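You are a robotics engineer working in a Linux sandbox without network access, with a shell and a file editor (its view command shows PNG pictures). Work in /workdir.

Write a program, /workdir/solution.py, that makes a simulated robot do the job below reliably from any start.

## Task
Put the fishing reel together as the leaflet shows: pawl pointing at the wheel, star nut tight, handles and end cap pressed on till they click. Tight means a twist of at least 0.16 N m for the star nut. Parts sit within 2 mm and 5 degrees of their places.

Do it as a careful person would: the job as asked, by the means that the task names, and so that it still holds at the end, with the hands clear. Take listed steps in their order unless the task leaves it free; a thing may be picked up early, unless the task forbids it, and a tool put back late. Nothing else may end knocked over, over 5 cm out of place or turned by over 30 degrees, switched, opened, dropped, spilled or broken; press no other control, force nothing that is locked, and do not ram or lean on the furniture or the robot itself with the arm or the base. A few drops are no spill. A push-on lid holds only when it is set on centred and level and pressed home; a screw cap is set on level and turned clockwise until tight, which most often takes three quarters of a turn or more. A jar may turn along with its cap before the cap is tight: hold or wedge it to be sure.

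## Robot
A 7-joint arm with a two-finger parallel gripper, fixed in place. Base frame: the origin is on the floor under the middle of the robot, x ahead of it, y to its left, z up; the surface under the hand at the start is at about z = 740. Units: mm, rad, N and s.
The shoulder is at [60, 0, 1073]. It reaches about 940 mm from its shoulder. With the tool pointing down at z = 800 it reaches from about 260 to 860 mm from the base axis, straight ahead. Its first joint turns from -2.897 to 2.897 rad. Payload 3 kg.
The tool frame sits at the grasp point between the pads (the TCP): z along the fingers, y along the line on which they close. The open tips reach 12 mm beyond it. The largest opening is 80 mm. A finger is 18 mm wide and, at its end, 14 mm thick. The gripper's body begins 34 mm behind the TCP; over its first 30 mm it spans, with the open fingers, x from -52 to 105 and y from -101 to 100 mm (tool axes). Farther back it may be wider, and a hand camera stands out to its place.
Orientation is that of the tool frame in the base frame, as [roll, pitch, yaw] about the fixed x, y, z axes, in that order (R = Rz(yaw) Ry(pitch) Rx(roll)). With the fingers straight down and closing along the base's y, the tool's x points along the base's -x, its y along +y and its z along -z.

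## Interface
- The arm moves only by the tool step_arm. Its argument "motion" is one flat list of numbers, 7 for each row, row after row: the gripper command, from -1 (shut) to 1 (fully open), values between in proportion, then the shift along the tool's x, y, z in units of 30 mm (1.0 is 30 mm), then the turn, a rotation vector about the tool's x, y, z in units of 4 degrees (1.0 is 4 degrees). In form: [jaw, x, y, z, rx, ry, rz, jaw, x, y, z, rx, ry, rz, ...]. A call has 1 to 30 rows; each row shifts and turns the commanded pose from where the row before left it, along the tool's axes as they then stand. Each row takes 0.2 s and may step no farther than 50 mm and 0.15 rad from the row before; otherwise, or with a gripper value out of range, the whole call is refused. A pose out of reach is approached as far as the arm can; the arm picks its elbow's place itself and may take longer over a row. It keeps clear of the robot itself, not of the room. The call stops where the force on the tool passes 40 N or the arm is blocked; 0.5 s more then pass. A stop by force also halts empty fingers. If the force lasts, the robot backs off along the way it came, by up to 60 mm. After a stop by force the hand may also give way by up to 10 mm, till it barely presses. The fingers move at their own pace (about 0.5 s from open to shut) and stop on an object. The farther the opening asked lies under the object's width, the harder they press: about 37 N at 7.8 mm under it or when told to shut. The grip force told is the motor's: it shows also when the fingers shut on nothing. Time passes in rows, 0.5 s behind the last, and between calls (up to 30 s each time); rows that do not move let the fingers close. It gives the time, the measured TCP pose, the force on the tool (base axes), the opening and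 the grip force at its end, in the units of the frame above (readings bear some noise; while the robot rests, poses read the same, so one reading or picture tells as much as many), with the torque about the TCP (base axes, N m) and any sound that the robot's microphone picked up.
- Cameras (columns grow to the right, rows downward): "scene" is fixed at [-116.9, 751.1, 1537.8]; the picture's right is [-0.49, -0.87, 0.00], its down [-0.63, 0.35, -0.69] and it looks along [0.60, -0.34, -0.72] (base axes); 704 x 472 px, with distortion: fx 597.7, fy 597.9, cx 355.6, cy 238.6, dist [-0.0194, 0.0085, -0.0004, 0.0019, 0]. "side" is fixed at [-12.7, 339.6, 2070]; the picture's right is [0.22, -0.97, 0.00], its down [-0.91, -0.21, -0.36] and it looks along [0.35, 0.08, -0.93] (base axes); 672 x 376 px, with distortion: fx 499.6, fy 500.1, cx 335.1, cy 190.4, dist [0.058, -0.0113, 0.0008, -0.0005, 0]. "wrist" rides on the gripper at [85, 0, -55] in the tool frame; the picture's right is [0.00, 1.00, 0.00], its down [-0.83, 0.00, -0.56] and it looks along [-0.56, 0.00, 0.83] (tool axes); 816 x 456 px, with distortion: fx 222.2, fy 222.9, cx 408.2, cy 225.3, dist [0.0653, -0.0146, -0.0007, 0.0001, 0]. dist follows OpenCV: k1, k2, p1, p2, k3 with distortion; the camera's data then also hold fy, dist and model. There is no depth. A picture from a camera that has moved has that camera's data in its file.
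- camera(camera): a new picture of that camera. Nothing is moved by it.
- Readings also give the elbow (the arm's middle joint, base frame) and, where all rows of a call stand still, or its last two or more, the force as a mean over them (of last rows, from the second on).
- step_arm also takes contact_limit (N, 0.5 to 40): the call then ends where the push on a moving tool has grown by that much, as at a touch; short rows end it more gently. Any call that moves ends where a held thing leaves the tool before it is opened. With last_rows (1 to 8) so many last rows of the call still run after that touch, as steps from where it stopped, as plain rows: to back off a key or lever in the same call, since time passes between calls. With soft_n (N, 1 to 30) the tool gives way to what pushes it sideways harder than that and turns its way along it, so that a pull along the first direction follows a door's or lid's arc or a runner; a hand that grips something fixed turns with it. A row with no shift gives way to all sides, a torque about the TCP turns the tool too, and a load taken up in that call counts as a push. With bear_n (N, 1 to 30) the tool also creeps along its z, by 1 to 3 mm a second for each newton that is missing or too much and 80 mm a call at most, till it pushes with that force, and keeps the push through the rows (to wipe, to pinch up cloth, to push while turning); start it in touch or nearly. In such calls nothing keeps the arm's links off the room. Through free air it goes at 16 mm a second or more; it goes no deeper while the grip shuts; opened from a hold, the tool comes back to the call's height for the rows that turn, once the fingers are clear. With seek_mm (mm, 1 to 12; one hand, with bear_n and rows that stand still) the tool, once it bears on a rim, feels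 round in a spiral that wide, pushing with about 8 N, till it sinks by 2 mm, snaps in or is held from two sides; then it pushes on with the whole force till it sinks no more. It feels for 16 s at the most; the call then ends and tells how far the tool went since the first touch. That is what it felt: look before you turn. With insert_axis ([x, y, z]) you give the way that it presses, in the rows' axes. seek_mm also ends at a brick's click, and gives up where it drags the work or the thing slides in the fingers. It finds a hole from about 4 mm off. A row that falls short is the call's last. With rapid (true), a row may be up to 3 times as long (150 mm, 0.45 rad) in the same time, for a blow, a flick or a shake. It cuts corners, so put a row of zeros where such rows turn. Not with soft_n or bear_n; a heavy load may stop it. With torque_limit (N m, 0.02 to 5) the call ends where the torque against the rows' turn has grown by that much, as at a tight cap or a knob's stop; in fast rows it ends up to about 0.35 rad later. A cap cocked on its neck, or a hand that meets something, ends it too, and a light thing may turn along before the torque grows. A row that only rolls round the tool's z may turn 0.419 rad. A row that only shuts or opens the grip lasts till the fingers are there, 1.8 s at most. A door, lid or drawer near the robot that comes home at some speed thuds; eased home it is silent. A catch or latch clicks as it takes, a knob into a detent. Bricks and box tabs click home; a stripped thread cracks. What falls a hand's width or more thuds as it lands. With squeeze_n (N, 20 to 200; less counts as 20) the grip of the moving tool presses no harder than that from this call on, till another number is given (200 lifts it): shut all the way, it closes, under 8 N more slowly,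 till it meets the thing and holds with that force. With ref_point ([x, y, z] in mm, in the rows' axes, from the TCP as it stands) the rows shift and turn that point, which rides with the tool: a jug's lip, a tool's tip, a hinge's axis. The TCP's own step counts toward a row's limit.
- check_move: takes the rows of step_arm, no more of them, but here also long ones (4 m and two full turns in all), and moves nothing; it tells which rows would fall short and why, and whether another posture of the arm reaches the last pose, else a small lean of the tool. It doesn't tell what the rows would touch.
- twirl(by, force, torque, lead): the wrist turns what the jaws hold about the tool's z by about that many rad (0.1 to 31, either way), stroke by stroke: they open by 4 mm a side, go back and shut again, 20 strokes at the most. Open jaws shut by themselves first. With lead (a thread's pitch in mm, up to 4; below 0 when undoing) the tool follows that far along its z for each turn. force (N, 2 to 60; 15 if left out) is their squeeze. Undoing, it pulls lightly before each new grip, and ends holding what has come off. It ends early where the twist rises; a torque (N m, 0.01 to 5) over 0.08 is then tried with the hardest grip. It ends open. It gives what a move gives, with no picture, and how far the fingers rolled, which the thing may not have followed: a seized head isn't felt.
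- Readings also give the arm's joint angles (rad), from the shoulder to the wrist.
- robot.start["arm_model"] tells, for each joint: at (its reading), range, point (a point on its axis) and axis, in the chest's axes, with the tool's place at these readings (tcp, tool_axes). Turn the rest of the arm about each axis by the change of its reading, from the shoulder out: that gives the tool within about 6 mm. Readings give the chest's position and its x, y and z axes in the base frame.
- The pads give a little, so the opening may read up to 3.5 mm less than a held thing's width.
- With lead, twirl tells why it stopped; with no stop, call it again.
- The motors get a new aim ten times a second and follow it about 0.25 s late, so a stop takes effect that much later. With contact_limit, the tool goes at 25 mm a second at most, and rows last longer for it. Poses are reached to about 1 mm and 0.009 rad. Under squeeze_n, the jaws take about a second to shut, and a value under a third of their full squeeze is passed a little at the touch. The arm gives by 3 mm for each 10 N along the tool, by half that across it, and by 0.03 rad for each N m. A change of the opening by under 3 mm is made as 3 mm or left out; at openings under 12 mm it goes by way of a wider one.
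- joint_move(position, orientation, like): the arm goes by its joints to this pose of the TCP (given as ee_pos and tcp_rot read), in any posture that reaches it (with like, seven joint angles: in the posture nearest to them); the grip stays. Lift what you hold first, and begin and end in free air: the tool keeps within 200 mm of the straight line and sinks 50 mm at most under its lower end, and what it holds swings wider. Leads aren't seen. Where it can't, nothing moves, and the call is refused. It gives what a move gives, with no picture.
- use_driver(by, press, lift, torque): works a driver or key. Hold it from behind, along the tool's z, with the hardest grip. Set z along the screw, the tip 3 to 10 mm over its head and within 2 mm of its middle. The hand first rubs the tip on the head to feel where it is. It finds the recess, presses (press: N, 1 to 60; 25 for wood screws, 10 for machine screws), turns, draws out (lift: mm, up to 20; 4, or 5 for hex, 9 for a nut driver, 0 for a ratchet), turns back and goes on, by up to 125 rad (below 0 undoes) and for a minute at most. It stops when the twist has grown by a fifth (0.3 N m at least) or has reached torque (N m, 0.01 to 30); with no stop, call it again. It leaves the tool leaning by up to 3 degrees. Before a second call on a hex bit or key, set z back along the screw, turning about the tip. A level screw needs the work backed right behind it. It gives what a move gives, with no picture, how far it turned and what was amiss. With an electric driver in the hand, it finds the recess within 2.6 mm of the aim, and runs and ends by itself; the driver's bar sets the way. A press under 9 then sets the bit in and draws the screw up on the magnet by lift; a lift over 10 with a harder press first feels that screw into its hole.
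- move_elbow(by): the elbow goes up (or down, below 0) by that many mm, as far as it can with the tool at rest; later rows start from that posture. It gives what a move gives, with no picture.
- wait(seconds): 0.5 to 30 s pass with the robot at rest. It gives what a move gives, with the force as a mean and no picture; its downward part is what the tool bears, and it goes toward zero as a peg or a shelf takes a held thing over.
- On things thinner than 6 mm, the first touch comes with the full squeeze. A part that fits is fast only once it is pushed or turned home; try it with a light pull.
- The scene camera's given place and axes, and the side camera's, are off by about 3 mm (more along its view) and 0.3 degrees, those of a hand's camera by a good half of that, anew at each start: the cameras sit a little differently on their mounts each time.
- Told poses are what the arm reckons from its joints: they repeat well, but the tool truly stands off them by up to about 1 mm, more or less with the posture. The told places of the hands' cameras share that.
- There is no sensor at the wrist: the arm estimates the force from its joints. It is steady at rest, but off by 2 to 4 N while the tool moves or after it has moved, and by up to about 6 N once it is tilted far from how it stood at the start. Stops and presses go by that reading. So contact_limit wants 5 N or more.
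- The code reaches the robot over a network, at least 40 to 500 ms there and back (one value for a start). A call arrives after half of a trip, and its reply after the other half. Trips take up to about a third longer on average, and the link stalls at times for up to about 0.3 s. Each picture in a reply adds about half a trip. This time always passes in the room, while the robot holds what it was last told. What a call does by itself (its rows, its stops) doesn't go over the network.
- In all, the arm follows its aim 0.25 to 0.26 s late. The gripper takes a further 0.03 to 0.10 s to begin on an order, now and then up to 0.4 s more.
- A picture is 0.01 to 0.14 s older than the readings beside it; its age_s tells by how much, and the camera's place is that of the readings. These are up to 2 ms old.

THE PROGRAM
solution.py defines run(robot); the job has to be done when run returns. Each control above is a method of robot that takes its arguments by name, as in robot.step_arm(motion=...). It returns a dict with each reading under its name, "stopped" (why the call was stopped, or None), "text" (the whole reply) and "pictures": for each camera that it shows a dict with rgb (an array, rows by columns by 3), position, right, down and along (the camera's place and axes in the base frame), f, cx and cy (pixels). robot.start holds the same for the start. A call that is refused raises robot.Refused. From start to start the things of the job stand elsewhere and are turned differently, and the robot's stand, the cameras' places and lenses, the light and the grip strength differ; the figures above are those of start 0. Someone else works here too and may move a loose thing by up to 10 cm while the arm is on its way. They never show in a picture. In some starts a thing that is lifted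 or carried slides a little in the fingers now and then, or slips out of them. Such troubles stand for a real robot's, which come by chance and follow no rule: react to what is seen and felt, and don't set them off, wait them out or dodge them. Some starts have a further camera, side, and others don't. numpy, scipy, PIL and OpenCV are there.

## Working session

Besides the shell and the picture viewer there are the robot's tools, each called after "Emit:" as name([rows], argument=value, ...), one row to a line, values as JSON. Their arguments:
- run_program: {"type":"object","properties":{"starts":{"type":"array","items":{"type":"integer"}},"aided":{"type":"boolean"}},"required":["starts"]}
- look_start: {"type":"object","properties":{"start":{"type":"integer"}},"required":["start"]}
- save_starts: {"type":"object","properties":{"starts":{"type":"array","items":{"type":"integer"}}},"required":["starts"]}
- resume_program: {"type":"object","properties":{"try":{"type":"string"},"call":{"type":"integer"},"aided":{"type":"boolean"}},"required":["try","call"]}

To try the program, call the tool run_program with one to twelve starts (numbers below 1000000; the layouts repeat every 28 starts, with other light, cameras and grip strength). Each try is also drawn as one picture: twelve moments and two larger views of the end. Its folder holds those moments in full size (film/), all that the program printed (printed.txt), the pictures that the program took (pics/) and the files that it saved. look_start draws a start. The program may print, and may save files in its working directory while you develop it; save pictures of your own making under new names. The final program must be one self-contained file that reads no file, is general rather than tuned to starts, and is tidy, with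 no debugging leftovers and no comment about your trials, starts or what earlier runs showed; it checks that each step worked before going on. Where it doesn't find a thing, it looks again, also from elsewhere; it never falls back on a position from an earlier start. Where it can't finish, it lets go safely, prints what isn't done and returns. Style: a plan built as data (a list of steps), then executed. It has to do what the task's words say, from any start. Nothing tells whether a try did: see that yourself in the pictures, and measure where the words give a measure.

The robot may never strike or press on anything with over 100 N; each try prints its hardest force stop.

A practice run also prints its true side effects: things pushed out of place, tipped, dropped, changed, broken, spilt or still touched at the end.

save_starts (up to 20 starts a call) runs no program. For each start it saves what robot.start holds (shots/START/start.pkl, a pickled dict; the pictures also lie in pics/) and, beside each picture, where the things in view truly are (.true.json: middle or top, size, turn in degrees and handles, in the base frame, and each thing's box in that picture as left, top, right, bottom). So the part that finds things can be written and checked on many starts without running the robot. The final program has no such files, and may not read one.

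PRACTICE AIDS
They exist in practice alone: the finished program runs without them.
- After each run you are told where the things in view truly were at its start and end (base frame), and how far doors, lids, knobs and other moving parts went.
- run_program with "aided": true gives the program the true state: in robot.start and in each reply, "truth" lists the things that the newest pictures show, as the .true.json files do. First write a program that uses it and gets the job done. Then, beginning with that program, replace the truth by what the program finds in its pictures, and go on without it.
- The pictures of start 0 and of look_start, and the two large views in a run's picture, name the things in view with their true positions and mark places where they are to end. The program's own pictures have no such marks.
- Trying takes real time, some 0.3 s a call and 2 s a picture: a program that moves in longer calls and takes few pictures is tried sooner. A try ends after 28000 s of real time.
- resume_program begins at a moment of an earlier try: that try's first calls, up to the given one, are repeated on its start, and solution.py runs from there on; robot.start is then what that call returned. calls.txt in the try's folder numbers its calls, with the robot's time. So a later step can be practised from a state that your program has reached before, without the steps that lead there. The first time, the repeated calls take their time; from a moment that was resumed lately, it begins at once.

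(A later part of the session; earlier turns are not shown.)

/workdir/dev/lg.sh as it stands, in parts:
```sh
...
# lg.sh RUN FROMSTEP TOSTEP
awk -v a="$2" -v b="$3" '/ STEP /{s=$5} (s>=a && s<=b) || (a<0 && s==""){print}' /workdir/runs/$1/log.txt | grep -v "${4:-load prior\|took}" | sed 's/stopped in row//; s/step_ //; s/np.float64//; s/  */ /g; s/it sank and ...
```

```bash
cd /workdir && cat src/b_models.py src/c_vision.py
```

```text
# ---------------------------------------------------------------- models

# Colours as (mean, spread) of [log red/green, log blue/green, log green], less the table's.
# Some have several means: matt, gleaming and shaded, or from afar and from close by.
BRASS = [(0.64, -0.86, 0.15), (0.42, -0.58, 0.85), (0.76, -1.15, -0.40)], (0.15, 0.26, 0.60)
BLACK = [(0.35, 0.00, -0.45), (0.42, -0.02, -0.95)], (0.12, 0.10, 0.40)
RED = [(1.30, -0.12, -0.30), (1.50, -0.22, -1.10)], (0.30, 0.14, 0.50)
STEEL = (0.40, -0.04, 0.35), (0.11, 0.13, 0.60)
CREAM = (0.42, -0.11, 0.63), (0.11, 0.13, 0.42)
LEATHER = [(0.68, -0.60, 0.35), (0.77, -0.70, 0.27)], (0.10, 0.14, 0.40)
SEAL = [(0.85, -0.06, 0.05), (1.20, -0.20, -0.28)], (0.25, 0.12, 0.50)
VARNISH = [(0.88, -0.42, -0.26), (0.85, -0.47, -0.70)], (0.20, 0.20, 0.40)
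WOOD = (0.66, -0.44, 0.00), (0.12, 0.14, 0.55)
BLUE = (0.14, 0.18, -0.12), (0.14, 0.07, 0.50)
TABLE = (0.00, 0.00, 0.00), (0.16, 0.10, 0.60)
PAPER = (0.42, -0.16, 0.20), (0.12, 0.14, 0.60)

TABLE_TOP = 740.0
RIDGES, RACK_TOP, RIDGE_TOP = (-50, 0, 50), 7.5, 15.0
SPINDLE_TOP = np.array([0.0, 0.0, 140.0])
PAWL_PIN = np.array([0.0, -41.7, 45.5])
HANDLE_PINS = {'right pin': np.array([-54.2, 0.0, 46.5]), 'left pin': np.array([54.2, 0.0, 46.5])}
CAMERA = np.array([85.0, 0.0, -55.0])


def disc_shape(radius, height, rings, colour, paint_radius, wall_shows=True):
    shape = Shape().drum(radius, 0, height, outlined=wall_shows).rings(height, radius, *rings)
    if wall_shows:
        shape.rings(0, radius)
    return shape.paint(colour, level(circle(paint_radius), height), np.r_[circle(radius + 7), circle(1, 5)])


def wheel_shape():
    shape = Shape().drum(18.5, 0, 9.8, outlined=False).rings(0.3, 19.1).rings(9.8, 18.5, 6)
    return shape.paint(BRASS, level(circle(12), 10), np.r_[circle(26), circle(1, 5)])


def pawl_shape():
    turn = np.radians(np.linspace(69.5, 290.5, 14))
    outline = np.r_[7.15 * np.c_[np.cos(turn), np.sin(turn)], [[20.4, 0]]]
    shape = Shape().drum(7.15, 0, 11.6).block(outline, 0, 11.6)
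    shape.loop(level(outline, 11.6)).loop(level(outline, 0)).rings(11.6, 3.45).rings(0, 3.45).line((20.4, 0, 0), (20.4, 0, 11.6))
    face = [(6, 0), (7, 2), (7, -2), (9, 0), (11, 0), (13, 0), (2, 5), (2, -5)]
    core = [(0, 3), (0, -3), (2, 0), (4, 3), (4, -3), (6, 0)]
    return shape.paint(RED, np.r_[level(face, 11.6), level(core, 2)], circle(21, at=(5, 0)))


def nut_shape():
    shape, outline = Shape().drum(16.1, 0, 12.3, outlined=False).rings(12.3, 5.25), []
    lobe = [(15.4, -4.8), (22.4, -4), (23.9, -2), (23.9, 2), (22.4, 4), (15.4, 4.8), (13.9, 8)]
    for yaw in range(0, 360, 60):
        corners = apply(frame(yaw=yaw), level(lobe, 12.3))
        shape.block(corners[:6, :2], 0, 12.3)
        outline.extend(corners)
    face = np.r_[circle(10.5, 12), circle(19, 6)]
    return shape.loop(np.array(outline)).paint(STEEL, level(face, 12.3), np.r_[circle(31), circle(1, 5)])


def pin_shape(shape, at):
    """Adds one of the spool's pins."""
    return shape.drum(2.8, 28.7, 46, at).rings(46, 2.1, at=at).rings(28.7, 2.8, at=at)


def spool_shape():
    shape = Shape(2.5).drum(70.3, 0, 28.7, outlined=False).drum(20.9, 28.7, 42.9, outlined=False)
    shape.rings(28.7, 70.3).rings(42.9, 20.9, 14.45)
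    shape.spacing = 1.2
    for pin in HANDLE_PINS.values():
        pin_shape(shape, pin[:2])
    return shape.paint(VARNISH, level(np.r_[circle(40), circle(63)], 28.7), circle(90))


def knob_shape(shape, at, foot):
    """Adds a handle that stands upright."""
    for low, high, radius, top_radius in ((0, 19, 10.6, 10.6), (19, 27.3, 10.6, 11.9), (27.3, 31, 11.9, 8.2)):
        shape.drum(radius, foot + low, foot + high, at, top_radius)
    return shape.rings(foot, 10.4, 3.4, at=at).rings(foot + 27.3, 11.9, at=at).rings(foot + 31, 8.2, at=at)


def handle_shape():
    """The origin is at the mouth of the hole; z points to the head."""
    return knob_shape(Shape(), (0, 0), 0).paint(CREAM, [(0, y, z) for y in (-5, 0, 5) for z in (7, 13, 19, 25)], circle(27))


@functools.lru_cache(maxsize=None)
def marks_shape(covered):
    """What shows the spool's turn: its pins, with handles on the first so many of them."""
    shape = Shape()
    for index, pin in enumerate(HANDLE_PINS.values()):
        knob_shape(shape, pin[:2], 30) if index < covered else pin_shape(shape, pin[:2])
    return shape


def cap_shape():
    shape = Shape().drum(8.85, 0, 13.4).drum(8.85, 13.4, 18, top_radius=5)
    shape.rings(0, 8.85).rings(13.4, 8.85).rings(18, 5)
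    return shape.paint(BRASS, level(np.r_[circle(4, 6), circle(1.5, 3)], 15), np.r_[circle(15), circle(20)])


def base_shape():
    """The origin is on the table under the spindle; x points to the foot at the back."""
    board = rectangle(-84.8, 100.1, -85.1, 85.1)
    shape = Shape(3).block(board, 0, 28).loop(level(board, 28)).drum(72, 28, 35, outlined=False).rings(35, 72)
    shape.rings(28, 72).block(rectangle(88, 93, -36, 36), 28, 46).block(rectangle(70, 90, -10, 10), 28, 35)
    shape.spacing = 1.2
    shape.drum(9, 35, 39.5, outlined=False).rings(39.5, 9).drum(4.75, 39.5, SPINDLE_TOP[2]).rings(SPINDLE_TOP[2], 4)
    shape.drum(2.5, 35, PAWL_PIN[2], PAWL_PIN[:2], outlined=False)
    for x in (-9.5, 9.5):
        guide = rectangle(x - 1.6, x + 1.6, -50.1, -33.2)
        shape.block(guide, 35, 38.4).loop(level(guide, 38.4))
    wood = [(x, y) for x in (-76, -60, 60, 76, 92) for y in (-62, 62, -78, 78)] + [(-79, 0), (0, 79), (0, -79)]
    beside = [(x, y) for x in (-70, 0, 90) for y in (-110, 110)]
    return shape.paint(BLUE, level(circle(58), 35)).paint(WOOD, level(wood, 28), beside)


def rack_shape():
    board = rectangle(-30, 30, -80, 80)
    shape = Shape(3).block(board, 0, RACK_TOP).loop(level(board, RACK_TOP))
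    for y in RIDGES:
        shape.block(rectangle(-25, 25, y - 3.5, y + 3.5), RACK_TOP, RIDGE_TOP)
    wood = [(x, y) for x in (-22, 0, 22) for y in (-73, -25, 25, 73)]
    beside = [(x, y) for x in (-42, 42) for y in (-60, -20, 20, 60)] + [(0, -90), (0, 90)]
    return shape.paint(WOOD, level(wood, RACK_TOP), beside)


def leaflet_shape():
    """The origin is the middle of the lower edge; the sheet leans back along x."""
    sheet = np.array([[0, -210, 3], [0, 210, 3], [112, 210, 265], [112, -210, 265]], float)
    shape = Shape(6).solid(np.r_[sheet, sheet + [8, 0, 0]]).block(rectangle(0, 190, -210, 210), 0, 4).loop(sheet)
    across = np.linspace(-200, 200, 21)
    before = [(-12, y) for y in across] + [(8, y) for y in (-245, -235, -225, 225, 235, 245)]
    return shape.paint(PAPER, [(x, y, 12) for x in (5, 12) for y in across], before)


@functools.lru_cache(maxsize=None)
def hand_shape(opening):
    """The gripper, its camera and the wrist, in the tool's axes."""
    shape = Shape()
    for side in (-1, 1):
        tip = [(x, y, z) for x in (-9, 9) for y in (0, 14) for z in (-6, 12)]
        shank = [(x, y, z) for x in (-10.5, 10.5) for y, z in ((8, -6), (15, -5), (26, -21), (26, -34), (11, -34))]
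        for corners in (tip, shank):
            shape.solid((np.array(corners, float) + [0, opening / 2, 0]) * [1, side, 1])
    shape.solid(np.r_[level(rectangle(-22, 22, -101, 101), -34), level(rectangle(-32, 32, -102, 102), -62),
                      level(rectangle(-32, 32, -102, 102), -100)])
    return shape


def body_shape():
    """What rides on the hand outside the camera's view."""
    shape = Shape().block(rectangle(-54, -28, -45, 45), -90, -38).drum(62, -265, -100, outlined=False)
    camera = [(x, y, z) for y in (-45, 45) for x, z in ((95, -49), (106, -60), (90, -95), (70, -64))]
    return shape.solid(camera).block(rectangle(30, 90, -30, 30), -125, -75)


def pad_shape(opening):
    """The edges of the two dark pads, on which the hand's camera is calibrated."""
    lines = np.array([[(8.8, 9.43, -4), (8.8, 9.43, 7.5)], [(-7, 8.42, -5.47), (7, 8.42, -5.47)],
                      [(8.8, 1, 9.5), (8.8, 8, 9.5)], [(8.8, 1.5, -5.47), (8.8, 7.5, -5.47)],
                      [(8.8, 14.39, -3.5), (8.8, 14.39, 7.5)]]) + [0, opening / 2, 0]
    shape = Shape(0.9)
    for start, end in np.r_[lines, lines * [1, -1, 1]]:
        shape.line(start, end)
    return shape


@dataclass(eq=False)
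class Kind:
    """A sort of thing. period: the turn after which it looks the same, 0 if it is round.
    width: between the pads. hold: how high over its foot the grasp point belongs.
    tilts: the least, the best and the greatest tilt of the tool against its axis.
    can_lie: whether it can be taken from its side. flank: the bearing of the side on which it would lie.
    grip_period: the turn from one way of gripping it to the next. tumbled: the leans in which it may rest on its head."""
    name: str
    shape: Shape
    period: float = 0.0
    height: float = 0.0
    width: float = 0.0
    hold: float = 13.0
    tilts: tuple = (-25, 0, 28)
    can_lie: bool = False
    flank: float = 0.0
    grip_period: float = 15.0
    tumbled: tuple = ()

    def yaws(self, step):
        return np.arange(0, self.period or 1, step)

    def middle(self, thing):
        return apply(thing.pose, UP * self.height / 2)

    def is_on_edge(self, thing):
        return lean_of(thing.pose) > 60 and not self.can_lie

    def stances(self, step, fallen=False):
        """The poses in which it rests on a level surface at the origin, in groups that look alike."""
        groups = [[frame(yaw=yaw) for yaw in self.yaws(step)]]
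        for lean in (87.5, *self.tumbled) if fallen else (87.5,) * self.can_lie:
            tipped = frame(pitch=lean) @ frame(-UP * self.height / 2, -self.flank)
            tipped[2, 3] -= apply(tipped, self.shape.skin)[:, 2].min()
            poses = [frame(yaw=yaw) @ tipped for yaw in np.arange(0, 360, step)]
            groups += [[tipped]] if lean == 180 else np.array_split(poses, 4 if fallen else 2)
        return groups

    def leanings(self):
        """The poses in which it is propped on an edge, with its rim on a level surface."""
        return [frame(UP * self.width / 2 * np.sin(np.radians(lean)), way, lean) @ frame(yaw=yaw)
                for lean in range(10, 41, 5) for way in range(0, 360, 15) for yaw in self.yaws(15)]


BODY = body_shape()
BASE = Kind('reel base', base_shape(), 360)
RACK = Kind('rack', rack_shape(), 180)
LEAFLET = Kind('leaflet', leaflet_shape(), 360)
WHEEL = Kind('click wheel', wheel_shape(), 0, 10, 37)
PAWL = Kind('pawl', pawl_shape(), 360, 12, 14, 19.5, (24, 28, 30), flank=69.5, grip_period=360)
BEARING = Kind('bearing', disc_shape(13, 7.7, [10.7, 8.1, 5.5], SEAL, 9.4, False), 0, 8, 26, 14)
SPOOL = Kind('spool', spool_shape(), 180, 43, 42, 46, (-12, 0, 24))
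WASHER = Kind('washer', disc_shape(14.9, 3.2, [5.55], LEATHER, 10.5, False), 0, 4, 30, 10)
COLLAR = Kind('collar', disc_shape(16.8, 8.7, [5.7], BLACK, 11.5), 0, 9, 34)
NUT = Kind('star nut', nut_shape(), 60, 13, 44, flank=30, grip_period=60)
HANDLE = Kind('handle', handle_shape(), 0, 31, 22, 22.5, (-10, 55, 62), can_lie=True, tumbled=(180,))
CAP = Kind('end cap', cap_shape(), 0, 18, 18, 14.5, (-25, 0, 62), can_lie=True, tumbled=(134, 180))
PARTS = (SPOOL, WHEEL, PAWL, BEARING, WASHER, COLLAR, NUT, HANDLE, CAP)


# ---------------------------------------------------------------- pictures

LIKELY, CREDIBLE, SURE, CERTAIN = 0.3, 0.38, 0.45, 0.62     # scores of a sighting


class View:
    """A picture with its camera, and the things that are known to stand in its way."""

    def __init__(self, picture, screens=(), shift=(0, 0, 0), table_tone=(0, 0, 0)):
        self.axes = np.array([picture['right'], picture['down'], picture['along']], float)
        self.eye = np.array(picture['position'], float) + np.dot(shift, self.axes)
        self.focal = np.array([picture['f'], picture.get('fy', picture['f'])])
        self.middle = np.array([picture['cx'], picture['cy']])
        self.distortion = picture.get('dist', [0] * 5)
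        self.screens = list(screens)
        image = cv2.GaussianBlur(np.asarray(picture['rgb'], np.float32), (0, 0), 0.6)
        self.size = np.array(image.shape[1::-1])
        across, down = (cv2.Scharr(image, cv2.CV_32F, *way) / 32 for way in ((1, 0), (0, 1)))
        self.slopes = np.dstack([(a * b).mean(2) for a, b in ((across, across), (across, down), (down, down))])
        self.light = cv2.GaussianBlur(image.mean(2), (0, 0), 2.5) + 40
        red, green, blue = np.moveaxis(np.log(image + 8), 2, 0)
        self.tones = np.dstack([red - green, blue - green, green])
        self.table_tone = np.array(table_tone, float)

    def project(self, points):
        local = (points - self.eye) @ self.axes.T
        depth = np.maximum(local[..., 2], 1e-3)
        x, y = np.clip(local[..., 0] / depth, -2, 2), np.clip(local[..., 1] / depth, -2, 2)
        k1, k2, p1, p2, k3 = self.distortion
        r2 = np.minimum(x * x + y * y, 5.0)
        scale = 1 + r2 * (k1 + r2 * (k2 + r2 * k3))
        bent = np.stack([x * scale + 2 * p1 * x * y + p2 * (r2 + 2 * x * x),
                         y * scale + p1 * (r2 + 2 * y * y) + 2 * p2 * x * y], -1)
        return bent * self.focal + self.middle

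    def sees(self, points, screens=()):
        pixels = self.project(points)
        seen = ((pixels > 3) & (pixels < self.size - 4)).all(1) & ((points - self.eye) @ self.axes[2] > 10)
        for thing in (*self.screens, *screens):
            seen[seen] = thing.shape.entry(thing.pose, self.eye, points[seen]) >= 1
        return seen

    @staticmethod
    def sample(image, pixels):
        """Reads an image at a 2-D array of pixel positions."""
        return cv2.remap(image, pixels.astype(np.float32), None, cv2.INTER_LINEAR, borderMode=cv2.BORDER_REPLICATE)

    def find_table_tone(self):
        """The colour of the blue-green table top, to which all other colours are referred."""
        tones = self.tones[::4, ::4].reshape(-1, 3)
        cloth = tones[(tones[:, 0] < -0.2) & (np.abs(tones[:, 1]) < 0.2)]
        return np.median(cloth if len(cloth) > 100 else tones, axis=0)

    def likeness(self, colour, points):
        """From 0 to 1: how like the colour the picture is at a 2-D array of points."""
        means, spread = colour
        tones = self.sample(self.tones, self.project(points)) - self.table_tone
        return np.exp(-0.5 * np.min([(((tones - mean) / spread) ** 2).sum(-1) for mean in np.atleast_2d(means)], axis=0))

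    def contrast(self, pixels, normals):
        """The strength of edges across the normals, in grey values per pixel, and the same from 0 to 1."""
        xx, xy, yy = np.moveaxis(self.sample(self.slopes, pixels), -1, 0)
        nx, ny = normals[..., 0], normals[..., 1]
        power = np.maximum(xx * nx * nx + 2 * xy * nx * ny + yy * ny * ny, 0)
        strength = np.sqrt(power)
        aligned = power / (xx + yy + 1e-6)
        return strength, aligned ** 2 * strength / (strength + 0.03 * self.sample(self.light, pixels))

    def trace(self, thing, screens=()):
        """The thing's visible edge points: in the room, in the picture, their normals there, and px per mm."""
        points, tangents = thing.shape.edges(thing.pose, self.eye)
        seen = self.sees(points, (thing, *screens))
        points, tangents = points[seen], tangents[seen]
        pixels = self.project(points)
        motion = np.stack([self.project(points + 0.1 * axis) - pixels for axis in np.eye(3)], -1) / 0.1
        along = unit(np.einsum('nij,nj->ni', motion, tangents))
        return points, pixels, np.c_[-along[:, 1], along[:, 0]], motion


def search(shape, poses, shifts, views, screens=()):
    """Tries every pose with every shift and gives the thing whose edges lie best in the views."""
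    best_score, best_pose = -1.0, poses[0]
    for pose in poses:
        total, count = np.zeros(len(shifts)), 8.0
        for view in views:
            points, pixels, normals, motion = view.trace(Thing(shape, pose), screens)
            if len(points):
                total += view.contrast(pixels + np.einsum('nij,sj->sni', motion, shifts), normals)[1].sum(1)
                count += len(points)
        if total.max() / count > best_score:
            best_score, best_pose = total.max() / count, frame(shifts[total.argmax()]) @ pose
    return Thing(shape, best_pose)


def nearest_edges(view, pixels, normals, reach):
    """For each point, how far along its normal the likeliest edge lies (px), and how clear that edge is."""
    steps = np.arange(-reach - 0.5, reach + 0.6, 0.25)
    strength, clearness = view.contrast(pixels[:, None] + steps[:, None] * normals[:, None], normals[:, None])
    strength = cv2.GaussianBlur(strength, (7, 1), 1.5)
    before, here, after = strength[:, :-2], strength[:, 1:-1], strength[:, 2:]
    merit = clearness[:, 1:-1] * ((here > before) & (here >= after))
    rows = np.arange(len(pixels))
    best = (merit * np.sqrt(here) * np.exp(-(steps[1:-1] / reach) ** 2)).argmax(1)
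    a, b, c = before[rows, best], here[rows, best], after[rows, best]
    return steps[best + 1] + 0.125 * np.clip((c - a) / (2 * b - a - c + 1e-6), -1, 1), merit[rows, best]


def fit(thing, views, slack, screens=(), axes=np.eye(3), reaches=(3, 3, 2, 1.5, 1.25, 1.25)):
    """Moves the thing onto its edges in the views. slack tells how far it may be off along and about
    the axes. Gives the fitted thing and the share of its edges that were found."""
    scale = np.r_[slack[:3], np.radians(slack[3:])]
    state, pose, support = np.zeros(6), thing.pose, 0.0
    for reach in reaches:
        matrix, pull, found, count = np.eye(6), -state, 0.0, 8.0
        for view in views:
            points, pixels, normals, motion = view.trace(Thing(thing.shape, pose), screens)
            if len(points):
                offsets, clearness = nearest_edges(view, pixels, normals, reach)
                rates = np.einsum('ni,nij->nj', normals, motion)
                rates = np.c_[rates @ axes, np.cross(points - pose[:3, 3], rates) @ axes] * scale
                weights = 3 * clearness ** 2 / (1 + (offsets / (0.35 * reach)) ** 2)
                matrix += rates.T @ (rates * weights[:, None])
                pull = pull + rates.T @ (weights * offsets)
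                found += ((clearness > 0.35) & (np.abs(offsets) < 0.8)).sum()
                count += len(points)
        state = state + np.linalg.solve(matrix, pull)
        pose = thing.pose.copy()
        pose[:3, 3] += axes @ (state * scale)[:3]
        pose[:3, :3] = Rotation.from_rotvec(axes @ (state * scale)[3:]).as_matrix() @ pose[:3, :3]
        support = found / count
    return Thing(thing.shape, pose), support


def colour_match(thing, view, screens):
    """From 0 to 1: how well a part's colour shows in the view; a third of its points is enough."""
    (colour, points, _), = thing.shape.paints
    points = apply(thing.pose, points)
    points = points[view.sees(points, screens)]
    return min(1.0, 3 * view.likeness(colour, points[None]).mean()) if len(points) else 0.0


def ground_height(spots, things):
    """The height of whatever is uppermost at the spots."""
    floor = level(spots, TABLE_TOP)
    depth = np.ones(len(floor))
    for thing in things:
        near = np.linalg.norm(spots - thing.place[:2], axis=1) < np.linalg.norm(thing.shape.skin, axis=1).max()
        entry = thing.shape.entry(thing.pose, floor[near] + 300 * UP, floor[near], shrink=0)
        depth[near] = np.minimum(depth[near], entry)
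    return TABLE_TOP + 300 * (1 - depth)


class Chart:
    """The table seen from above, put together from several views."""
    CELL = 2.5

    def __init__(self, views, middle, extent, supports=(), screens=()):
        self.views, self.screens = views, (*supports, *screens)
        self.grid = lattice(-extent, extent, -extent, extent, self.CELL) + middle[:2]
        spots, size = self.grid.reshape(-1, 2), self.grid.shape[:2]
        self.ground = maximum_filter(ground_height(spots, supports).reshape(size), 5)
        coarse = np.dstack([self.grid, self.ground + 12])[::2, ::2]
        masks = [view.sees(coarse.reshape(-1, 3), self.screens).reshape(coarse.shape[:2]) for view in views]
        self.masks = [cv2.resize(mask.astype(np.float32), size[::-1]) for mask in masks]
        cloth = cv2.morphologyEx((self.likeness(TABLE, 0) > 0.4).astype(np.uint8), cv2.MORPH_OPEN, np.ones((9, 9)))
        hull = cv2.convexHull(cv2.findNonZero(cloth if cloth.any() else cloth + 1))
        self.on_table = cv2.fillConvexPoly(np.zeros(size, np.uint8), hull, 1)
        self.table_outline = self.grid[hull[:, 0, 1], hull[:, 0, 0]].astype(np.float32)

    def likeness(self, colour, height):
        points = np.dstack([self.grid, self.ground + height])
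        total = sum(view.likeness(colour, points) * mask for view, mask in zip(self.views, self.masks))
        return (total / np.maximum(sum(self.masks), 1)).astype(np.float32)

    def response(self, image, inside, outside):
        """At every cell, the image's mean over the offsets inside less its mean over those outside."""
        reach = int(np.abs(np.r_[inside, outside]).max() / self.CELL) + 2
        kernel = np.zeros((2 * reach + 1,) * 2, np.float32)
        for offsets, sign in ((inside, 1), (outside, -1)):
            np.add.at(kernel, tuple((offsets / self.CELL + reach).round().astype(int).T), sign / max(len(offsets), 1))
        return cv2.filter2D(image, -1, kernel, borderType=cv2.BORDER_CONSTANT)

    def peaks(self, kind, poses, count):
        """Where the kind's colours show best in one of these poses."""
        images = [self.likeness(colour, apply(poses[0], inside)[:, 2].mean()) for colour, inside, _ in kind.shape.paints]
        best, choice = np.zeros(self.ground.shape), np.zeros(self.ground.shape, int)
        for index, pose in enumerate(poses):
            turn = frame(yaw=heading(pose[:3, 1]) - 90)
            score = np.prod([np.maximum(self.response(image, apply(pose, inside)[:, :2], apply(turn, level(outside, 0))[:, :2]), 0)
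                             for image, (_, inside, outside) in zip(images, kind.shape.paints)], axis=0) * self.on_table
            choice[score > best] = index
            best = np.maximum(best, score)
        best **= 1 / len(images)
        cells = np.argwhere((best == maximum_filter(best, 9)) & (best > 0.1))
        cells = sorted(map(tuple, cells), key=lambda cell: -best[cell])[:count]
        return [(best[cell], frame((*self.grid[cell], self.ground[cell])), poses[choice[cell]]) for cell in cells]

    def find_base(self):
        """The reel's base, which is set up with its front to the robot; None if it is not seen."""
        bearing = heading(self.grid.mean((0, 1)))
        found = self.find(BASE, 1, [[frame(yaw=bearing + turn) for turn in range(-87, 88, 6)]])
        return next((base for score, base in found if score > LIKELY), None)

    def find(self, kind, count=3, stances=None):
        """The likeliest sightings of a kind of thing, as (score, thing), best first."""
        found = []
        shifts = level(lattice(-7.5, 7.5, -7.5, 7.5, 1.5).reshape(-1, 2), 0)
        for poses in stances or kind.stances(6 if kind.period == 180 else 15):
            for strength, spot, stance in self.peaks(kind, poses, count + 1):
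                nearby = poses if kind in PARTS else [frame(yaw=turn) @ stance for turn in np.arange(-4.5, 5, 1.5)]
                thing = search(kind.shape, [spot @ pose for pose in nearby], shifts, self.views, self.screens)
                thing, support = fit(thing, self.views, (3, 3, kind in PARTS, 0, 0, 5), self.screens)
                found.append((np.sqrt(strength * support), thing))
        best = []
        for score, thing in sorted(found, key=lambda sighting: -sighting[0]):
            if all(np.linalg.norm(kind.middle(thing) - kind.middle(other)) > 18 for _, other in best):
                best.append((score, thing))
        return best[:count]
```

```bash
cd /workdir && grep -E "STEP|DROPPED|PRINT|plan pinch|plan dragging|measure|force on the tool|passed" runs/042_start109/log.txt | sed 's/np.float64//; s/  */ /g' | cut -c1-170 | head -120
```

```text
 20 p7 22s STEP 0 end cap
 23 p8 45s measure end cap 1 0.73 [ 476.3 -138.7 749. ] lean 0 ERR [ 0.3 -0.7 0. ] tilt 0
 35 p10 62s DROPPED [([639.0, -141.0, 749.0], 90)]
 35 p10 62s STEP 1 end cap
 38 p11 67s measure end cap 1 0.28 [ 615.3 -108. 777.8] lean 134 ERR [-23.7 33. 28.8] tilt 90 dyaw 56
 38 p11 67s measure end cap 1 0.61 [ 637.8 -141.2 749.8] lean 134 ERR [-1.2 -0.2 0.8] tilt 90 dyaw 170
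 38 p11 67s measure end cap 1 0.0 None
 41 p12 73s measure end cap 2 0.52 [ 638.1 -140.8 749.8] lean 134 ERR [-0.9 0.2 0.8] tilt 90 dyaw 173
 42 p12 73s plan pinch [ 638.1 -140.8 754. 90. 0. ] 
 56 p13 96s measure end cap 1 0.75 [ 499.4 -209.5 749. ] lean 180
 59 p14 105s measure end cap 2 0.34 [ 499. -209.8 749. ] lean 0
 59 p14 105s measure end cap 2 0.34 [ 499. -209.8 749. ] lean 0
 59 p14 105s measure end cap 2 0.21 [ 577.6 -254.9 749.8] lean 134
 71 p18 132s measure end cap 1 0.45 [ 498.8 -211.5 749.2] lean 88
 71 p18 132s measure end cap 1 0.46 [ 499.6 -211.1 749.2] lean 87
 71 p18 132s measure end cap 1 0.13 [ 629.5 -222.6 749.8] lean 134
 74 p19 142s measure end cap 2 0.68 [ 499.3 -209.8 749. ] lean 180
 77 p20 152s measure end cap 3 0.4 [ 499.4 -209.8 749. ] lean 180
 77 p20 152s measure end cap 3 0.39 [ 499.4 -209.8 749. ] lean 180
 77 p20 152s measure end cap 3 0.18 [ 660.6 -110.6 777.8] lean 134
 95 p21 186s measure end cap 1 0.51 [ 522. -224. 765.8] lean 134
 98 p22 192s measure end cap 2 0.55 [ 520.6 -223.1 767.5] lean 134
109 p22 213s step_ [ 550.2 -325.6 759.6] F [-0.6 0.2 -1.5] w 15.6 stopped in row 11: the force on the tool passed its limit at 40 N (the readings are from after the stop)
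114 p23 220s measure end cap 1 0.68 [ 560. -315.2 749. ] lean 180 ERR [-3. 0.8 -1. ] tilt 157 dyaw -138
117 p24 228s measure end cap 2 0.33 [ 567.8 -314.4 749.8] lean 134 ERR [ 4.8 1.6 -0.2] tilt 157 dyaw 177
117 p24 228s measure end cap 2 0.38 [ 567.9 -314.6 749.8] lean 134 ERR [ 4.9 1.4 -0.2] tilt 157 dyaw 174
117 p24 228s measure end cap 2 0.29 [ 611.1 -338.7 749.2] lean 87 ERR [ 48.1 -22.7 -0.8] tilt 157 dyaw 48
120 p25 236s measure end cap 3 0.54 [ 567.8 -314.6 749.8] lean 134 ERR [ 4.8 1.4 -0.2] tilt 157 dyaw 175
124 p25 250s PRINT the fingers landed on something beside the end cap
127 p26 253s measure end cap 1 0.45 [ 576.6 -314. 749.2] lean 88 ERR [12.6 2. -0.8] tilt 161 dyaw 170
127 p26 253s measure end cap 1 0.44 [ 576.6 -313.8 749.2] lean 88 ERR [12.6 2.2 -0.8] tilt 161 dyaw 173
127 p26 253s measure end cap 1 0.28 [ 601.9 -337.8 749.8] lean 134 ERR [ 37.9 -21.8 -0.2] tilt 161 dyaw 152
130 p27 263s measure end cap 2 0.36 [ 570.2 -313.7 749.8] lean 134 ERR [ 6.2 2.3 -0.2] tilt 161 dyaw -176
130 p27 263s measure end cap 2 0.37 [ 561.2 -315. 749. ] lean 180 ERR [-2.8 1. -1. ] tilt 161 dyaw 166
130 p27 263s measure end cap 2 0.26 [ 677.9 -281.4 749.8] lean 134 ERR [113.9 34.6 -0.2] tilt 161 dyaw -129
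133 p28 284s measure end cap 1 0.35 [614.6 127.5 759.6] lean 134 ERR [ 50.6 443.5 9.6] tilt 161 dyaw 174
133 p28 284s measure end cap 1 0.34 [612. 127.5 763.1] lean 134 ERR [ 48. 443.5 13.1] tilt 161 dyaw 162
133 p28 284s measure end cap 1 0.39 [608.2 136. 759.6] lean 134 ERR [ 44.2 452. 9.6] tilt 161 dyaw 159
136 p29 295s measure end cap 2 0.36 [617.5 124.2 749.8] lean 134 ERR [ 53.5 440.2 -0.2] tilt 161 dyaw -179
136 p29 295s measure end cap 2 0.27 [599.5 129.8 759.6] lean 134 ERR [ 35.5 445.8 9.6] tilt 161 dyaw 73
136 p29 295s measure end cap 2 0.19 [620.7 124.6 749.2] lean 87 ERR [ 56.7 440.6 -0.8] tilt 161 dyaw 157
148 p33 328s measure end cap 1 0.45 [612.2 116. 749.8] lean 134 ERR [ 48.2 432. -0.2] tilt 161 dyaw 91
148 p33 328s measure end cap 1 0.46 [615.7 118.2 749.8] lean 134 ERR [ 51.7 434.2 -0.2] tilt 161 dyaw 137
148 p33 328s measure end cap 1 0.45 [603.5 128.1 765.6] lean 134 ERR [ 39.5 444.1 15.6] tilt 161 dyaw 129
151 p34 339s measure end cap 2 0.37 [617.1 121.3 749.8] lean 134 ERR [ 53.1 437.3 -0.2] tilt 161 dyaw 164
151 p34 339s measure end cap 2 0.31 [608.1 124.1 759.6] lean 134 ERR [ 44.1 440.1 9.6] tilt 161 dyaw 140
151 p34 339s measure end cap 2 0.37 [617.1 121.3 749.8] lean 134 ERR [ 53.1 437.3 -0.2] tilt 161 dyaw 164
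154 p35 360s measure end cap 1 0.64 [ 561.7 -315.3 749. ] lean 180 ERR [-2.3 0.7 -1. ] tilt 161 dyaw 167
157 p36 366s measure end cap 2 0.42 [ 567.8 -315.6 749.8] lean 134 ERR [ 3.8 0.4 -0.2] tilt 161 dyaw 167
157 p36 366s measure end cap 2 0.38 [ 568.4 -316.5 749.8] lean 134 ERR [ 4.4 -0.5 -0.2] tilt 161 dyaw 161
157 p36 366s measure end cap 2 0.25 [ 699.9 -272. 749. ] lean 0 ERR [135.9 44. -1. ] tilt 161
160 p37 374s measure end cap 3 0.37 [ 564.9 -315.8 749.2] lean 88 ERR [ 0.9 0.2 -0.8] tilt 161 dyaw -50
160 p37 374s measure end cap 3 0.24 [ 567.6 -316. 749.8] lean 134 ERR [ 3.6 -0. -0.2] tilt 161 dyaw 30
160 p37 374s measure end cap 3 0.11 [ 595.9 -329.7 749. ] lean 180 ERR [ 31.9 -13.7 -1. ] tilt 161 dyaw 63
172 p41 411s measure end cap 1 0.02 [ 712.6 -279.6 749.2] lean 88 ERR [148.6 36.4 -0.8] tilt 161 dyaw 93
172 p41 411s measure end cap 1 0.24 [ 633.8 -282.7 749.8] lean 134 ERR [69.8 33.3 -0.2] tilt 161 dyaw -12
172 p41 411s measure end cap 1 0.24 [ 623.7 -285.1 749.8] lean 134 ERR [59.7 30.9 -0.2] tilt 161 dyaw -2
175 p42 416s measure end cap 1 0.39 [ 662.8 -281.4 749.8] lean 134 ERR [98.8 34.6 -0.2] tilt 161 dyaw -126
175 p42 416s measure end cap 1 0.46 [ 558.8 -318.4 749.8] lean 134 ERR [-5.2 -2.4 -0.2] tilt 161 dyaw 173
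175 p42 416s measure end cap 1 0.39 [ 663.2 -282.1 749.8] lean 134 ERR [99.2 33.9 -0.2] tilt 161 dyaw -131
178 p43 422s measure end cap 2 0.4 [ 567.9 -318.4 749.2] lean 88 ERR [ 3.9 -2.4 -0.8] tilt 161 dyaw 126
178 p43 422s measure end cap 2 0.27 [ 565.2 -314.2 749.8] lean 134 ERR [ 1.2 1.8 -0.2] tilt 161 dyaw 18
178 p43 422s measure end cap 2 0.28 [ 695.2 -288.9 749.8] lean 134 ERR [131.2 27.1 -0.2] tilt 161 dyaw 168
181 p44 429s measure end cap 3 0.37 [ 568.9 -318.2 749.8] lean 134 ERR [ 4.9 -2.2 -0.2] tilt 161 dyaw 156
181 p44 429s measure end cap 3 0.38 [ 568.9 -318.2 749.8] lean 134 ERR [ 4.9 -2.2 -0.2] tilt 161 dyaw 156
181 p44 429s measure end cap 3 0.24 [ 661.2 -278.3 749.8] lean 134 ERR [97.2 37.7 -0.2] tilt 161 dyaw -111
191 p46 444s measure end cap 1 0.57 [ 561.3 -310.1 765.8] lean 180 ERR [-2.7 5.9 15.8] tilt 161 dyaw -155
194 p47 449s measure end cap 2 0.48 [ 568.8 -317.5 749.8] lean 134 ERR [ 4.8 -1.5 -0.2] tilt 161 dyaw 165
197 p48 456s measure end cap 3 0.32 [ 564.1 -316.1 749.8] lean 134 ERR [ 0.1 -0.1 -0.2] tilt 161 dyaw -80
197 p48 456s measure end cap 3 0.31 [ 564.5 -316.1 749.8] lean 134 ERR [ 0.5 -0.1 -0.2] tilt 161 dyaw -83
197 p48 456s measure end cap 3 0.14 [ 671.8 -266.4 779.2] lean 180 ERR [107.8 49.6 29.2] tilt 161 dyaw 90
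200 p49 481s measure end cap 1 0.34 [ 648.5 -284.3 749.8] lean 134 ERR [84.5 31.7 -0.2] tilt 161 dyaw 150
200 p49 481s measure end cap 1 0.28 [ 561.8 -315.7 749. ] lean 180 ERR [-2.2 0.3 -1. ] tilt 161 dyaw 137
200 p49 481s measure end cap 1 0.53 [ 661.9 -307.4 749.2] lean 88 ERR [97.9 8.6 -0.8] tilt 161 dyaw 129
203 p50 487s measure end cap 2 0.4 [ 656.2 -303.4 749.8] lean 134 ERR [92.2 12.6 -0.2] tilt 161 dyaw 142
203 p50 487s measure end cap 2 0.34 [ 561.1 -321. 749.8] lean 134 ERR [-2.9 -5. -0.2] tilt 161 dyaw 75
203 p50 487s measure end cap 2 0.29 [ 658.9 -304.6 749.2] lean 87 ERR [94.9 11.4 -0.8] tilt 161 dyaw -39
204 p50 487s plan pinch [ 656.2 -303.4 754. -120. 0. ] 
206 p50 500s step_ [ 657.5 -304.7 795.8] F [-1.1 0.4 6. ] w 33.9 stopped in row 2: the force on the tool passed its limit at 42 N (the readings are from after the stop) 
206 p50 500s PRINT the arm was stopped on its way
209 p51 504s measure end cap 1 0.45 [ 650.5 -291.8 761.2] lean 134 ERR [86.5 24.2 11.2] tilt 161 dyaw 132
212 p52 509s measure end cap 2 0.41 [ 651. -290.5 767.1] lean 134 ERR [87. 25.5 17.1] tilt 161 dyaw 161
212 p52 509s measure end cap 2 0.3 [ 563.7 -319.8 749.8] lean 134 ERR [-0.3 -3.8 -0.2] tilt 161 dyaw 112
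212 p52 509s measure end cap 2 0.19 [ 688.3 -296.5 749.8] lean 134 ERR [124.3 19.5 -0.2] tilt 161 dyaw -8
213 p52 509s plan pinch [ 648.5 -294.8 771.3 60. 0. ] 
216 p52 525s PRINT the fingers landed on something beside the end cap
219 p53 528s measure end cap 1 0.52 [ 641.7 -280.8 779.2] lean 134 ERR [77.7 35.2 29.2] tilt 161 dyaw -154
222 p54 534s measure end cap 2 0.55 [ 641.7 -285. 780. ] lean 134 ERR [77.7 31. 30. ] tilt 161 dyaw 154
225 p55 542s measure end cap 3 0.41 [ 629.6 -281.5 791.9] lean 134 ERR [65.6 34.5 41.9] tilt 161 dyaw 159
225 p55 542s measure end cap 3 0.4 [ 561.6 -315. 749. ] lean 180 ERR [-2.4 1. -1. ] tilt 161 dyaw 147
225 p55 542s measure end cap 3 0.21 [ 686.6 -288.4 749.8] lean 134 ERR [122.6 27.6 -0.2] tilt 161 dyaw -25
228 p56 559s measure end cap 4 0.4 [ 621.7 -277.6 803.9] lean 134 ERR [57.7 38.4 53.9] tilt 161 dyaw 179
228 p56 559s measure end cap 4 0.29 [ 565.1 -318.4 749.8] lean 134 ERR [ 1.1 -2.4 -0.2] tilt 161 dyaw 138
228 p56 559s measure end cap 4 0.39 [ 657.8 -281.8 749.8] lean 134 ERR [93.8 34.2 -0.2] tilt 161 dyaw 178
234 p56 588s PRINT the fingers did not close on the end cap
237 p57 591s measure end cap 1 0.26 [ 615.4 -278. 816.2] lean 134 ERR [51.4 38. 66.2] tilt 161 dyaw 18
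237 p57 591s measure end cap 1 0.52 [ 560.7 -319.3 749.8] lean 134 ERR [-3.3 -3.3 -0.2] tilt 161 dyaw 55
237 p57 591s measure end cap 1 0.55 [ 669.4 -274.2 749.8] lean 134 ERR [105.4 41.8 -0.2] tilt 161 dyaw -172
240 p58 599s measure end cap 2 0.37 [ 663.7 -282.3 749.2] lean 88 ERR [99.7 33.7 -0.8] tilt 161 dyaw -180
240 p58 599s measure end cap 2 0.29 [ 635.3 -282.4 749.8] lean 134 ERR [71.3 33.6 -0.2] tilt 161 dyaw -6
240 p58 599s measure end cap 2 0.37 [ 663.6 -282.3 749.2] lean 88 ERR [99.6 33.7 -0.8] tilt 161 dyaw -180
252 p62 629s measure end cap 1 0.42 [614.5 129.5 749.8] lean 134 ERR [ 50.5 445.5 -0.2] tilt 161 dyaw -134
252 p62 629s measure end cap 1 0.3 [684.9 181.8 757.3] lean 134 ERR [120.9 497.8 7.3] tilt 161 dyaw -150
252 p62 629s measure end cap 1 0.43 [601.7 122. 764.6] lean 134 ERR [ 37.7 438. 14.6] tilt 161 dyaw -165
255 p63 640s measure end cap 2 0.44 [614.6 129.2 749.8] lean 134 ERR [ 50.6 445.2 -0.2] tilt 161 dyaw -135
255 p63 640s measure end cap 2 0.25 [633.6 123. 749.8] lean 134 ERR [ 69.6 439. -0.2] tilt 161 dyaw -7
255 p63 640s measure end cap 2 0.41 [602.9 122.8 763.1] lean 134 ERR [ 38.9 438.8 13.1] tilt 161 dyaw -170
258 p64 661s measure end cap 3 0.39 [616.6 126.1 749.8] lean 134 ERR [ 52.6 442.1 -0.2] tilt 161 dyaw -177
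258 p64 661s measure end cap 3 0.18 [633.6 122.9 749.8] lean 134 ERR [ 69.6 438.9 -0.2] tilt 161 dyaw -7
258 p64 661s measure end cap 3 0.33 [603.8 122.9 762.5] lean 134 ERR [ 39.8 438.9 12.5] tilt 161 dyaw -170
261 p65 686s measure end cap 4 0.34 [617.1 124.1 749.8] lean 134 ERR [ 53.1 440.1 -0.2] tilt 161 dyaw 167
261 p65 686s measure end cap 4 0.27 [608.5 132.3 749.8] lean 134 ERR [ 44.5 448.3 -0.2] tilt 161 dyaw -89
261 p65 686s measure end cap 4 0.33 [614.2 129.4 749.8] lean 134 ERR [ 50.2 445.4 -0.2] tilt 161 dyaw -130
273 p69 738s measure end cap 1 0.33 [ 660.2 -283.1 749.2] lean 87 ERR [96.2 32.9 -0.8] tilt 161 dyaw 176
273 p69 738s measure end cap 1 0.34 [ 661.1 -282.5 749.8] lean 134 ERR [97.1 33.5 -0.2] tilt 161 dyaw 124
273 p69 738s measure end cap 1 0.35 [ 646. -292.6 749.8] lean 134 ERR [82. 23.4 -0.2] tilt 161 dyaw 67
276 p70 743s measure end cap 2 0.29 [ 656. -283.7 749.2] lean 88 ERR [92. 32.3 -0.8] tilt 161 dyaw -17
276 p70 743s measure end cap 2 0.55 [ 561. -316.9 749. ] lean 0 ERR [-3. -0.9 -1. ] tilt 161
276 p70 743s measure end cap 2 0.21 [ 655.4 -263.3 749.2] lean 88 ERR [91.4 52.7 -0.8] tilt 161 dyaw -109
279 p71 752s measure end cap 3 0.29 [ 562.1 -316.3 749.2] lean 88 ERR [-1.9 -0.3 -0.8] tilt 161 dyaw 35
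```

```bash
cd /workdir && cat dev/lib.py dev/ed.py && ls runs/042_start109 runs/042_start109/pics | head -20 && for s in 108 111 112 117 118; do echo == $s; grep -E "STEP|DROPPED|PRINT" runs/042_start$s/log.txt | sed 's/np.float64//; s/  */ /g' | cut -c1-100 | awk '/PRINT/{n++; next} {if(n) print "   setbacks", n; n=0; print}' | grep -v STEP; done
```

```text
import sys,glob; sys.path.insert(0,'/workdir/dev')
from util import loadpic,save,start,truth,tri,onplane,ortho
import json,pickle,time
exec(''.join(open(f).read() for f in sorted(glob.glob('/workdir/src/*.py'))))
np.set_printoptions(precision=2,suppress=True,linewidth=160)
def toolof(p):
    """tool frame from a wrist picture's told camera"""
    A=np.array([p['right'],p['down'],p['along']]); 
    C=np.array([[0,1,0],[-np.cos(CA),0,-np.sin(CA)],[-np.sin(CA),0,np.cos(CA)]])
    T=np.eye(4); T[:3,:3]=A.T@C; T[:3,3]=np.array(p['position'])-T[:3,:3]@[85,0,-55]; return T
CA=np.arctan2(.5619,.8272)
def draw(p,view,things,screens=(),k=4,pad=14,size=None):
    px=[view.trace(t,screens)[1] for t in things]; allp=np.concatenate(px)
    if not len(allp): allp=view.project(things[0].place[None])
    c=(allp.min(0)+allp.max(0))/2; h=(allp.max(0)-allp.min(0)).max()/2+pad
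    size=size or int(2*h*k); k=size/(2*h)
    M=np.array([[-k,0,size/2+k*c[0]],[0,-k,size/2+k*c[1]]])
    im=cv2.warpAffine(p['rgb'],M,(size,size),flags=cv2.INTER_CUBIC)
    for q in allp@M[:,:2].T+M[:,2]: cv2.circle(im,(int(q[0]*16),int(q[1]*16)),18,(255,0,255),-1,cv2.LINE_AA,4)
    return im
def sheet(ims,cols,name='viz/a.png'):
    ims=list(ims)
    while len(ims)%cols: ims.append(ims[0]*0)
    save('/workdir/'+name,np.vstack([np.hstack(ims[i:i+cols]) for i in range(0,len(ims),cols)]))
_cal={}
def calib(s):
    if s not in _cal:
        st=start(s); p=st['pictures']['wrist']; T=np.eye(4); T[:3,:3]=Rotation.from_euler('xyz',st['tcp_rot']).as_matrix(); T[:3,3]=st['ee_pos']
        v=View(p); G=np.stack(np.meshgrid(*[np.arange(-5.6,5.7,.7)]*3),-1).reshape(-1,3)
        t,q=fit(search(pad_shape(80),[T],G,[v]),[v],(5,5,5,.01,.01,.01)); _cal[s]=v.axes@(T[:3,3]-t.place)
    return _cal[s]
def getview(run,n,opening=80):
    d=glob.glob(f'/workdir/runs/{run}' if '_' in run else f'/workdir/runs/{run}_*')[0]; s=int(d.split('start')[-1])
    p=loadpic(f'{d}/pics/{n:03d}_wrist.png'); v=View(p,[Thing(hand_shape(opening),toolof(p))],calib(s)); v.p=p; return v
def dataset(run,tags=None):
    """yields (start, meta entry, view, base pose)"""
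    for d in sorted(glob.glob(f'/workdir/runs/{run}_*')):
        s=int(d.split('start')[-1]); meta=pickle.load(open(d+'/meta.pkl','rb')); S=[m for m in meta if m['tag']=='S'][0]
        c,sn=np.cos(np.radians(S['yaw'])),np.sin(np.radians(S['yaw'])); R=np.array([[c,-sn],[sn,c]]); pos=R@((R.T@S['S']/10).round()*10)
        files=sorted(glob.glob(d+'/pics/*_wrist.png'))[1:]
        for f,m in zip(files,[m for m in meta if m['tag']!='S']):
            if tags and m['tag'] not in tags: continue
            p=loadpic(f); T=np.eye(4); T[:3,:3]=Rotation.from_euler('xyz',m['rot']).as_matrix(); T[:3,3]=m['ee']; m['T']=T
            v=View(p,[Thing(hand_shape(80),T)],calib(s)); v.p=p
            v.table_tone=tone(s)
            yield s,m,v,frame((*pos,740),S['yaw'])
def tune(build,x0,items,name='',sig=.7,rot=.01):
    x=np.array(x0,float); k=len(x); D=[np.zeros(4) for _ in items]
    for reach in (3,2.5,2,1.5,1.25,1.25):
        sh=build(x); shs=[build(x+1e-5*e) for e in np.eye(k)]
        H=np.eye(k)*.02; b=(x0-x)*.02; keep=[]; R=[]
        for (pose0,v,scr),d in zip(items,D):
            pose=frame(d[:3])@pose0@frame(yaw=d[3]); X,Tn=sh.edges(pose,v.eye); seen=v.sees(X,[Thing(sh,pose),*scr])
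            if seen.sum()<5: keep.append(None); continue
            X,Tn=X[seen],Tn[seen]; px=v.project(X); al=unit(v.project(X+.1*Tn)-px); n=np.c_[-al[:,1],al[:,0]]
            off,cl=nearest_edges(v,px,n,reach); w=cl**2/(1+(off/(.3*reach))**2)
            J=np.zeros((len(X),k))
            for i,s2 in enumerate(shs):
                Y=s2.edges(pose,v.eye)[0]
                if len(Y)==len(seen): J[:,i]=((v.project(Y[seen])-px)*n).sum(1)/1e-5
            K=np.array([((v.project(X+.01*e)-px)*n).sum(1)/.01 for e in np.eye(3)]+[((v.project(X+1e-4*np.cross(pose[:3,2],X-pose[:3,3]))-px)*n).sum(1)/1e-4*np.pi/180]).T
            P=np.diag(1/np.array([sig,sig,sig*.7,rot])**2); A=K.T@(K*w[:,None])+P; Bm=K.T@(J*w[:,None]); g=K.T@(w*off)-P@d
            H+=J.T@(J*w[:,None])-Bm.T@np.linalg.solve(A,Bm); b+=J.T@(w*off)-Bm.T@np.linalg.solve(A,g); keep.append((A,Bm,g)); R.append(off[cl>.35])
        dx=np.linalg.solve(H,b); x=x+dx
        for d,kk in zip(D,keep):
            if kk: d+=np.linalg.solve(kk[0],kk[2]-kk[1]@dx)
    print(name,x,'res',round(np.median(np.abs(np.concatenate(R))),2),'pose sd',np.std(D,0),np.mean(D,0)); return x
HEIGHT=dict(wheel=10,bearing=8,washer=4,collar=9,pawl=12,nut=13,cap=18,spool=47,handle=31)
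def truepose(t):
    k=t['name'].split()[-1]; c=np.array(t['centre'],float)
    if k=='handle': return frame((*c[:2],751.3),t['yaw'],88.5)@frame((0,0,-15.5))
    z=755 if k in('bearing','washer') else 740
    if k=='pawl': return frame((*c[:2],z),t['yaw']-180)@frame((-6.5,0,0))
    return frame((*c[:2],z),t['yaw'])
def nearest_truth(m):
    c=[t for t in m['truth'] if m['tag'] in t['name']]
    return min(c,key=lambda t:np.hypot(*(np.array(t['centre'][:2])-m['ee'][:2]))) if c else None
def tone(s): return View(start(s)['pictures']['wrist']).find_table_tone()

KN={k.name:k for k in PARTS}
class FakeArm(Arm):
    def __init__(s,r):
        s.reading=r['reading']; s.opening=r['opening']; s.shoulder=np.array([60,0,1073.]); s.snapped=False
        s.load=r['load'] and Thing(KN[r['load'][0]].shape,r['load'][1])
    def can_follow(s,poses): return True
    def picture(s): return s.pic
def replay(run,pic=None,rec=None):
    """job at the moment of that picture, and its view"""
    d=glob.glob(f'/workdir/runs/{run}')[0]
    r=rec or [r for r in pickle.load(open(d+'/rec.pkl','rb')) if r['tag']=='look' and r['pic']==pic][0]
    j=Job.__new__(Job); j.arm=FakeArm(r); b=j.bench=Bench(); j.eye=Eye(j.arm,b); j.planner=Planner(j.arm,b); j.r=r
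    if r['base'] is not None:
        b.base,b.rack,b.leaflet=(Thing(k.shape,r[n]) for k,n in ((BASE,'base'),(RACK,'rack'),(LEAFLET,'leaflet')))
    b.table_outline=r['outline']; b.loose={KN[n]:[Thing(KN[n].shape,p) for p in v] for n,v in r['loose'].items()}; b.mounted={PLAN[i]:p for i,p in r['mounted'].items()}
    j.eye.shift,j.eye.table_tone=r['shift'],r['tone']; b.home=[PLAN[i] for i in r.get('home',range(r['step'] or 0))]; b.fallen={KN[n] for n in r.get('fallen',[])}; j.eye.base_fits=r.get('fits',3)
    f=sorted(glob.glob(d+'/pics/*_wrist.png'))[r['pic']]
    j.arm.pic=loadpic(f); v=j.eye.look(); v.p=j.arm.pic; j.step=PLAN[r['step']] if r['step'] is not None else None
    return j,v
def recs(run): return pickle.load(open(glob.glob(f'/workdir/runs/{run}')[0]+'/rec.pkl','rb'))
import re
B,C,D,E,F,G=['/workdir/src/'+x+'.py' for x in 'b_models c_vision d_arm e_bench f_moves g_job'.split()]
A='/workdir/src/a_head.py'
def sub(f,a,b,n=1):
    s=open(f).read(); assert s.count(a)>=1,(f,a); open(f,'w').write(s.replace(a,b) if n==0 else s.replace(a,b,n))
def method(f,name,new):
    """replace a method (4-space indent) by new text"""
    s=open(f).read(); m=re.search(r'^    def '+name+r'\(.*?(?=^    (def|@|# ----) ?|^\S|\Z)',s,re.S|re.M); assert m,name
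    tail=re.search(r'\n*\Z',m.group(0)).group(0)
    open(f,'w').write(s[:m.start()]+(new.strip('\n')+tail if new else '')+s[m.end():])
runs/042_start109:
calls.txt
film
film.png
log.txt
pics
printed.txt
rec.pkl
solution.py

runs/042_start109/pics:
000_scene.json
000_scene.png
000_side.json
000_side.png
000_wrist.json
000_wrist.png
002_wrist.json
002_wrist.png
005_wrist.json
== 108
 39 p11 83s DROPPED [([583.0, -409.0, 757.0], 90)]
 80 p18 202s DROPPED [([342.0, -596.0, 749.0], 90)]
   setbacks 2
129 p26 362s DROPPED [([328.0, -543.0, 749.0], 90)]
   setbacks 1
252 p59 799s DROPPED [([493.0, -300.0, 749.0], 90)]
275 p64 864s DROPPED [([564.0, -470.0, 749.0], 90)]
322 p73 1020s DROPPED [([317.0, -601.0, 750.0], 134)]
   setbacks 8
== 111
 35 p10 68s DROPPED [([593.0, -244.0, 749.0], 90)]
   setbacks 1
 88 p24 245s DROPPED [([857.0, -174.0, 749.0], 90)]
   setbacks 8
   setbacks 8
   setbacks 8
   setbacks 8
   setbacks 8
== 112
 35 p10 80s DROPPED [([409.0, 616.0, 749.0], 0)]
 55 p14 124s DROPPED [([297.0, 244.0, 749.0], 90)]
 95 p25 267s DROPPED [([438.0, 359.0, 749.0], 90)]
120 p31 357s DROPPED [([453.0, 401.0, 749.0], 90)]
   setbacks 1
166 p40 488s DROPPED [([479.0, 392.0, 749.0], 90)]
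== 117
 35 p10 62s DROPPED [([644.0, 21.0, 749.0], 90)]
   setbacks 8
246 p67 728s DROPPED [([716.0, 222.0, 749.0], 90)]
   setbacks 1
329 p86 957s DROPPED [([570.0, 173.0, 749.0], 90)]
372 p98 1073s DROPPED [([644.0, 290.0, 749.0], 90)]
427 p110 1182s DROPPED [([694.0, 15.0, 749.0], 90)]
   setbacks 1
== 118
 37 p10 76s DROPPED [([502.0, 272.0, 749.0], 90)]
 63 p16 140s DROPPED [([640.0, 393.0, 749.0], 180)]
126 p26 291s DROPPED [([504.0, 462.0, 779.0], 90)]
171 p38 445s DROPPED [([416.0, 146.0, 749.0], 90)]
   setbacks 1
332 p88 906s DROPPED [([450.0, 288.0, 749.0], 90)]
   setbacks 1
472 p114 1331s DROPPED [([364.0, 441.0, 749.0], 90)]
```

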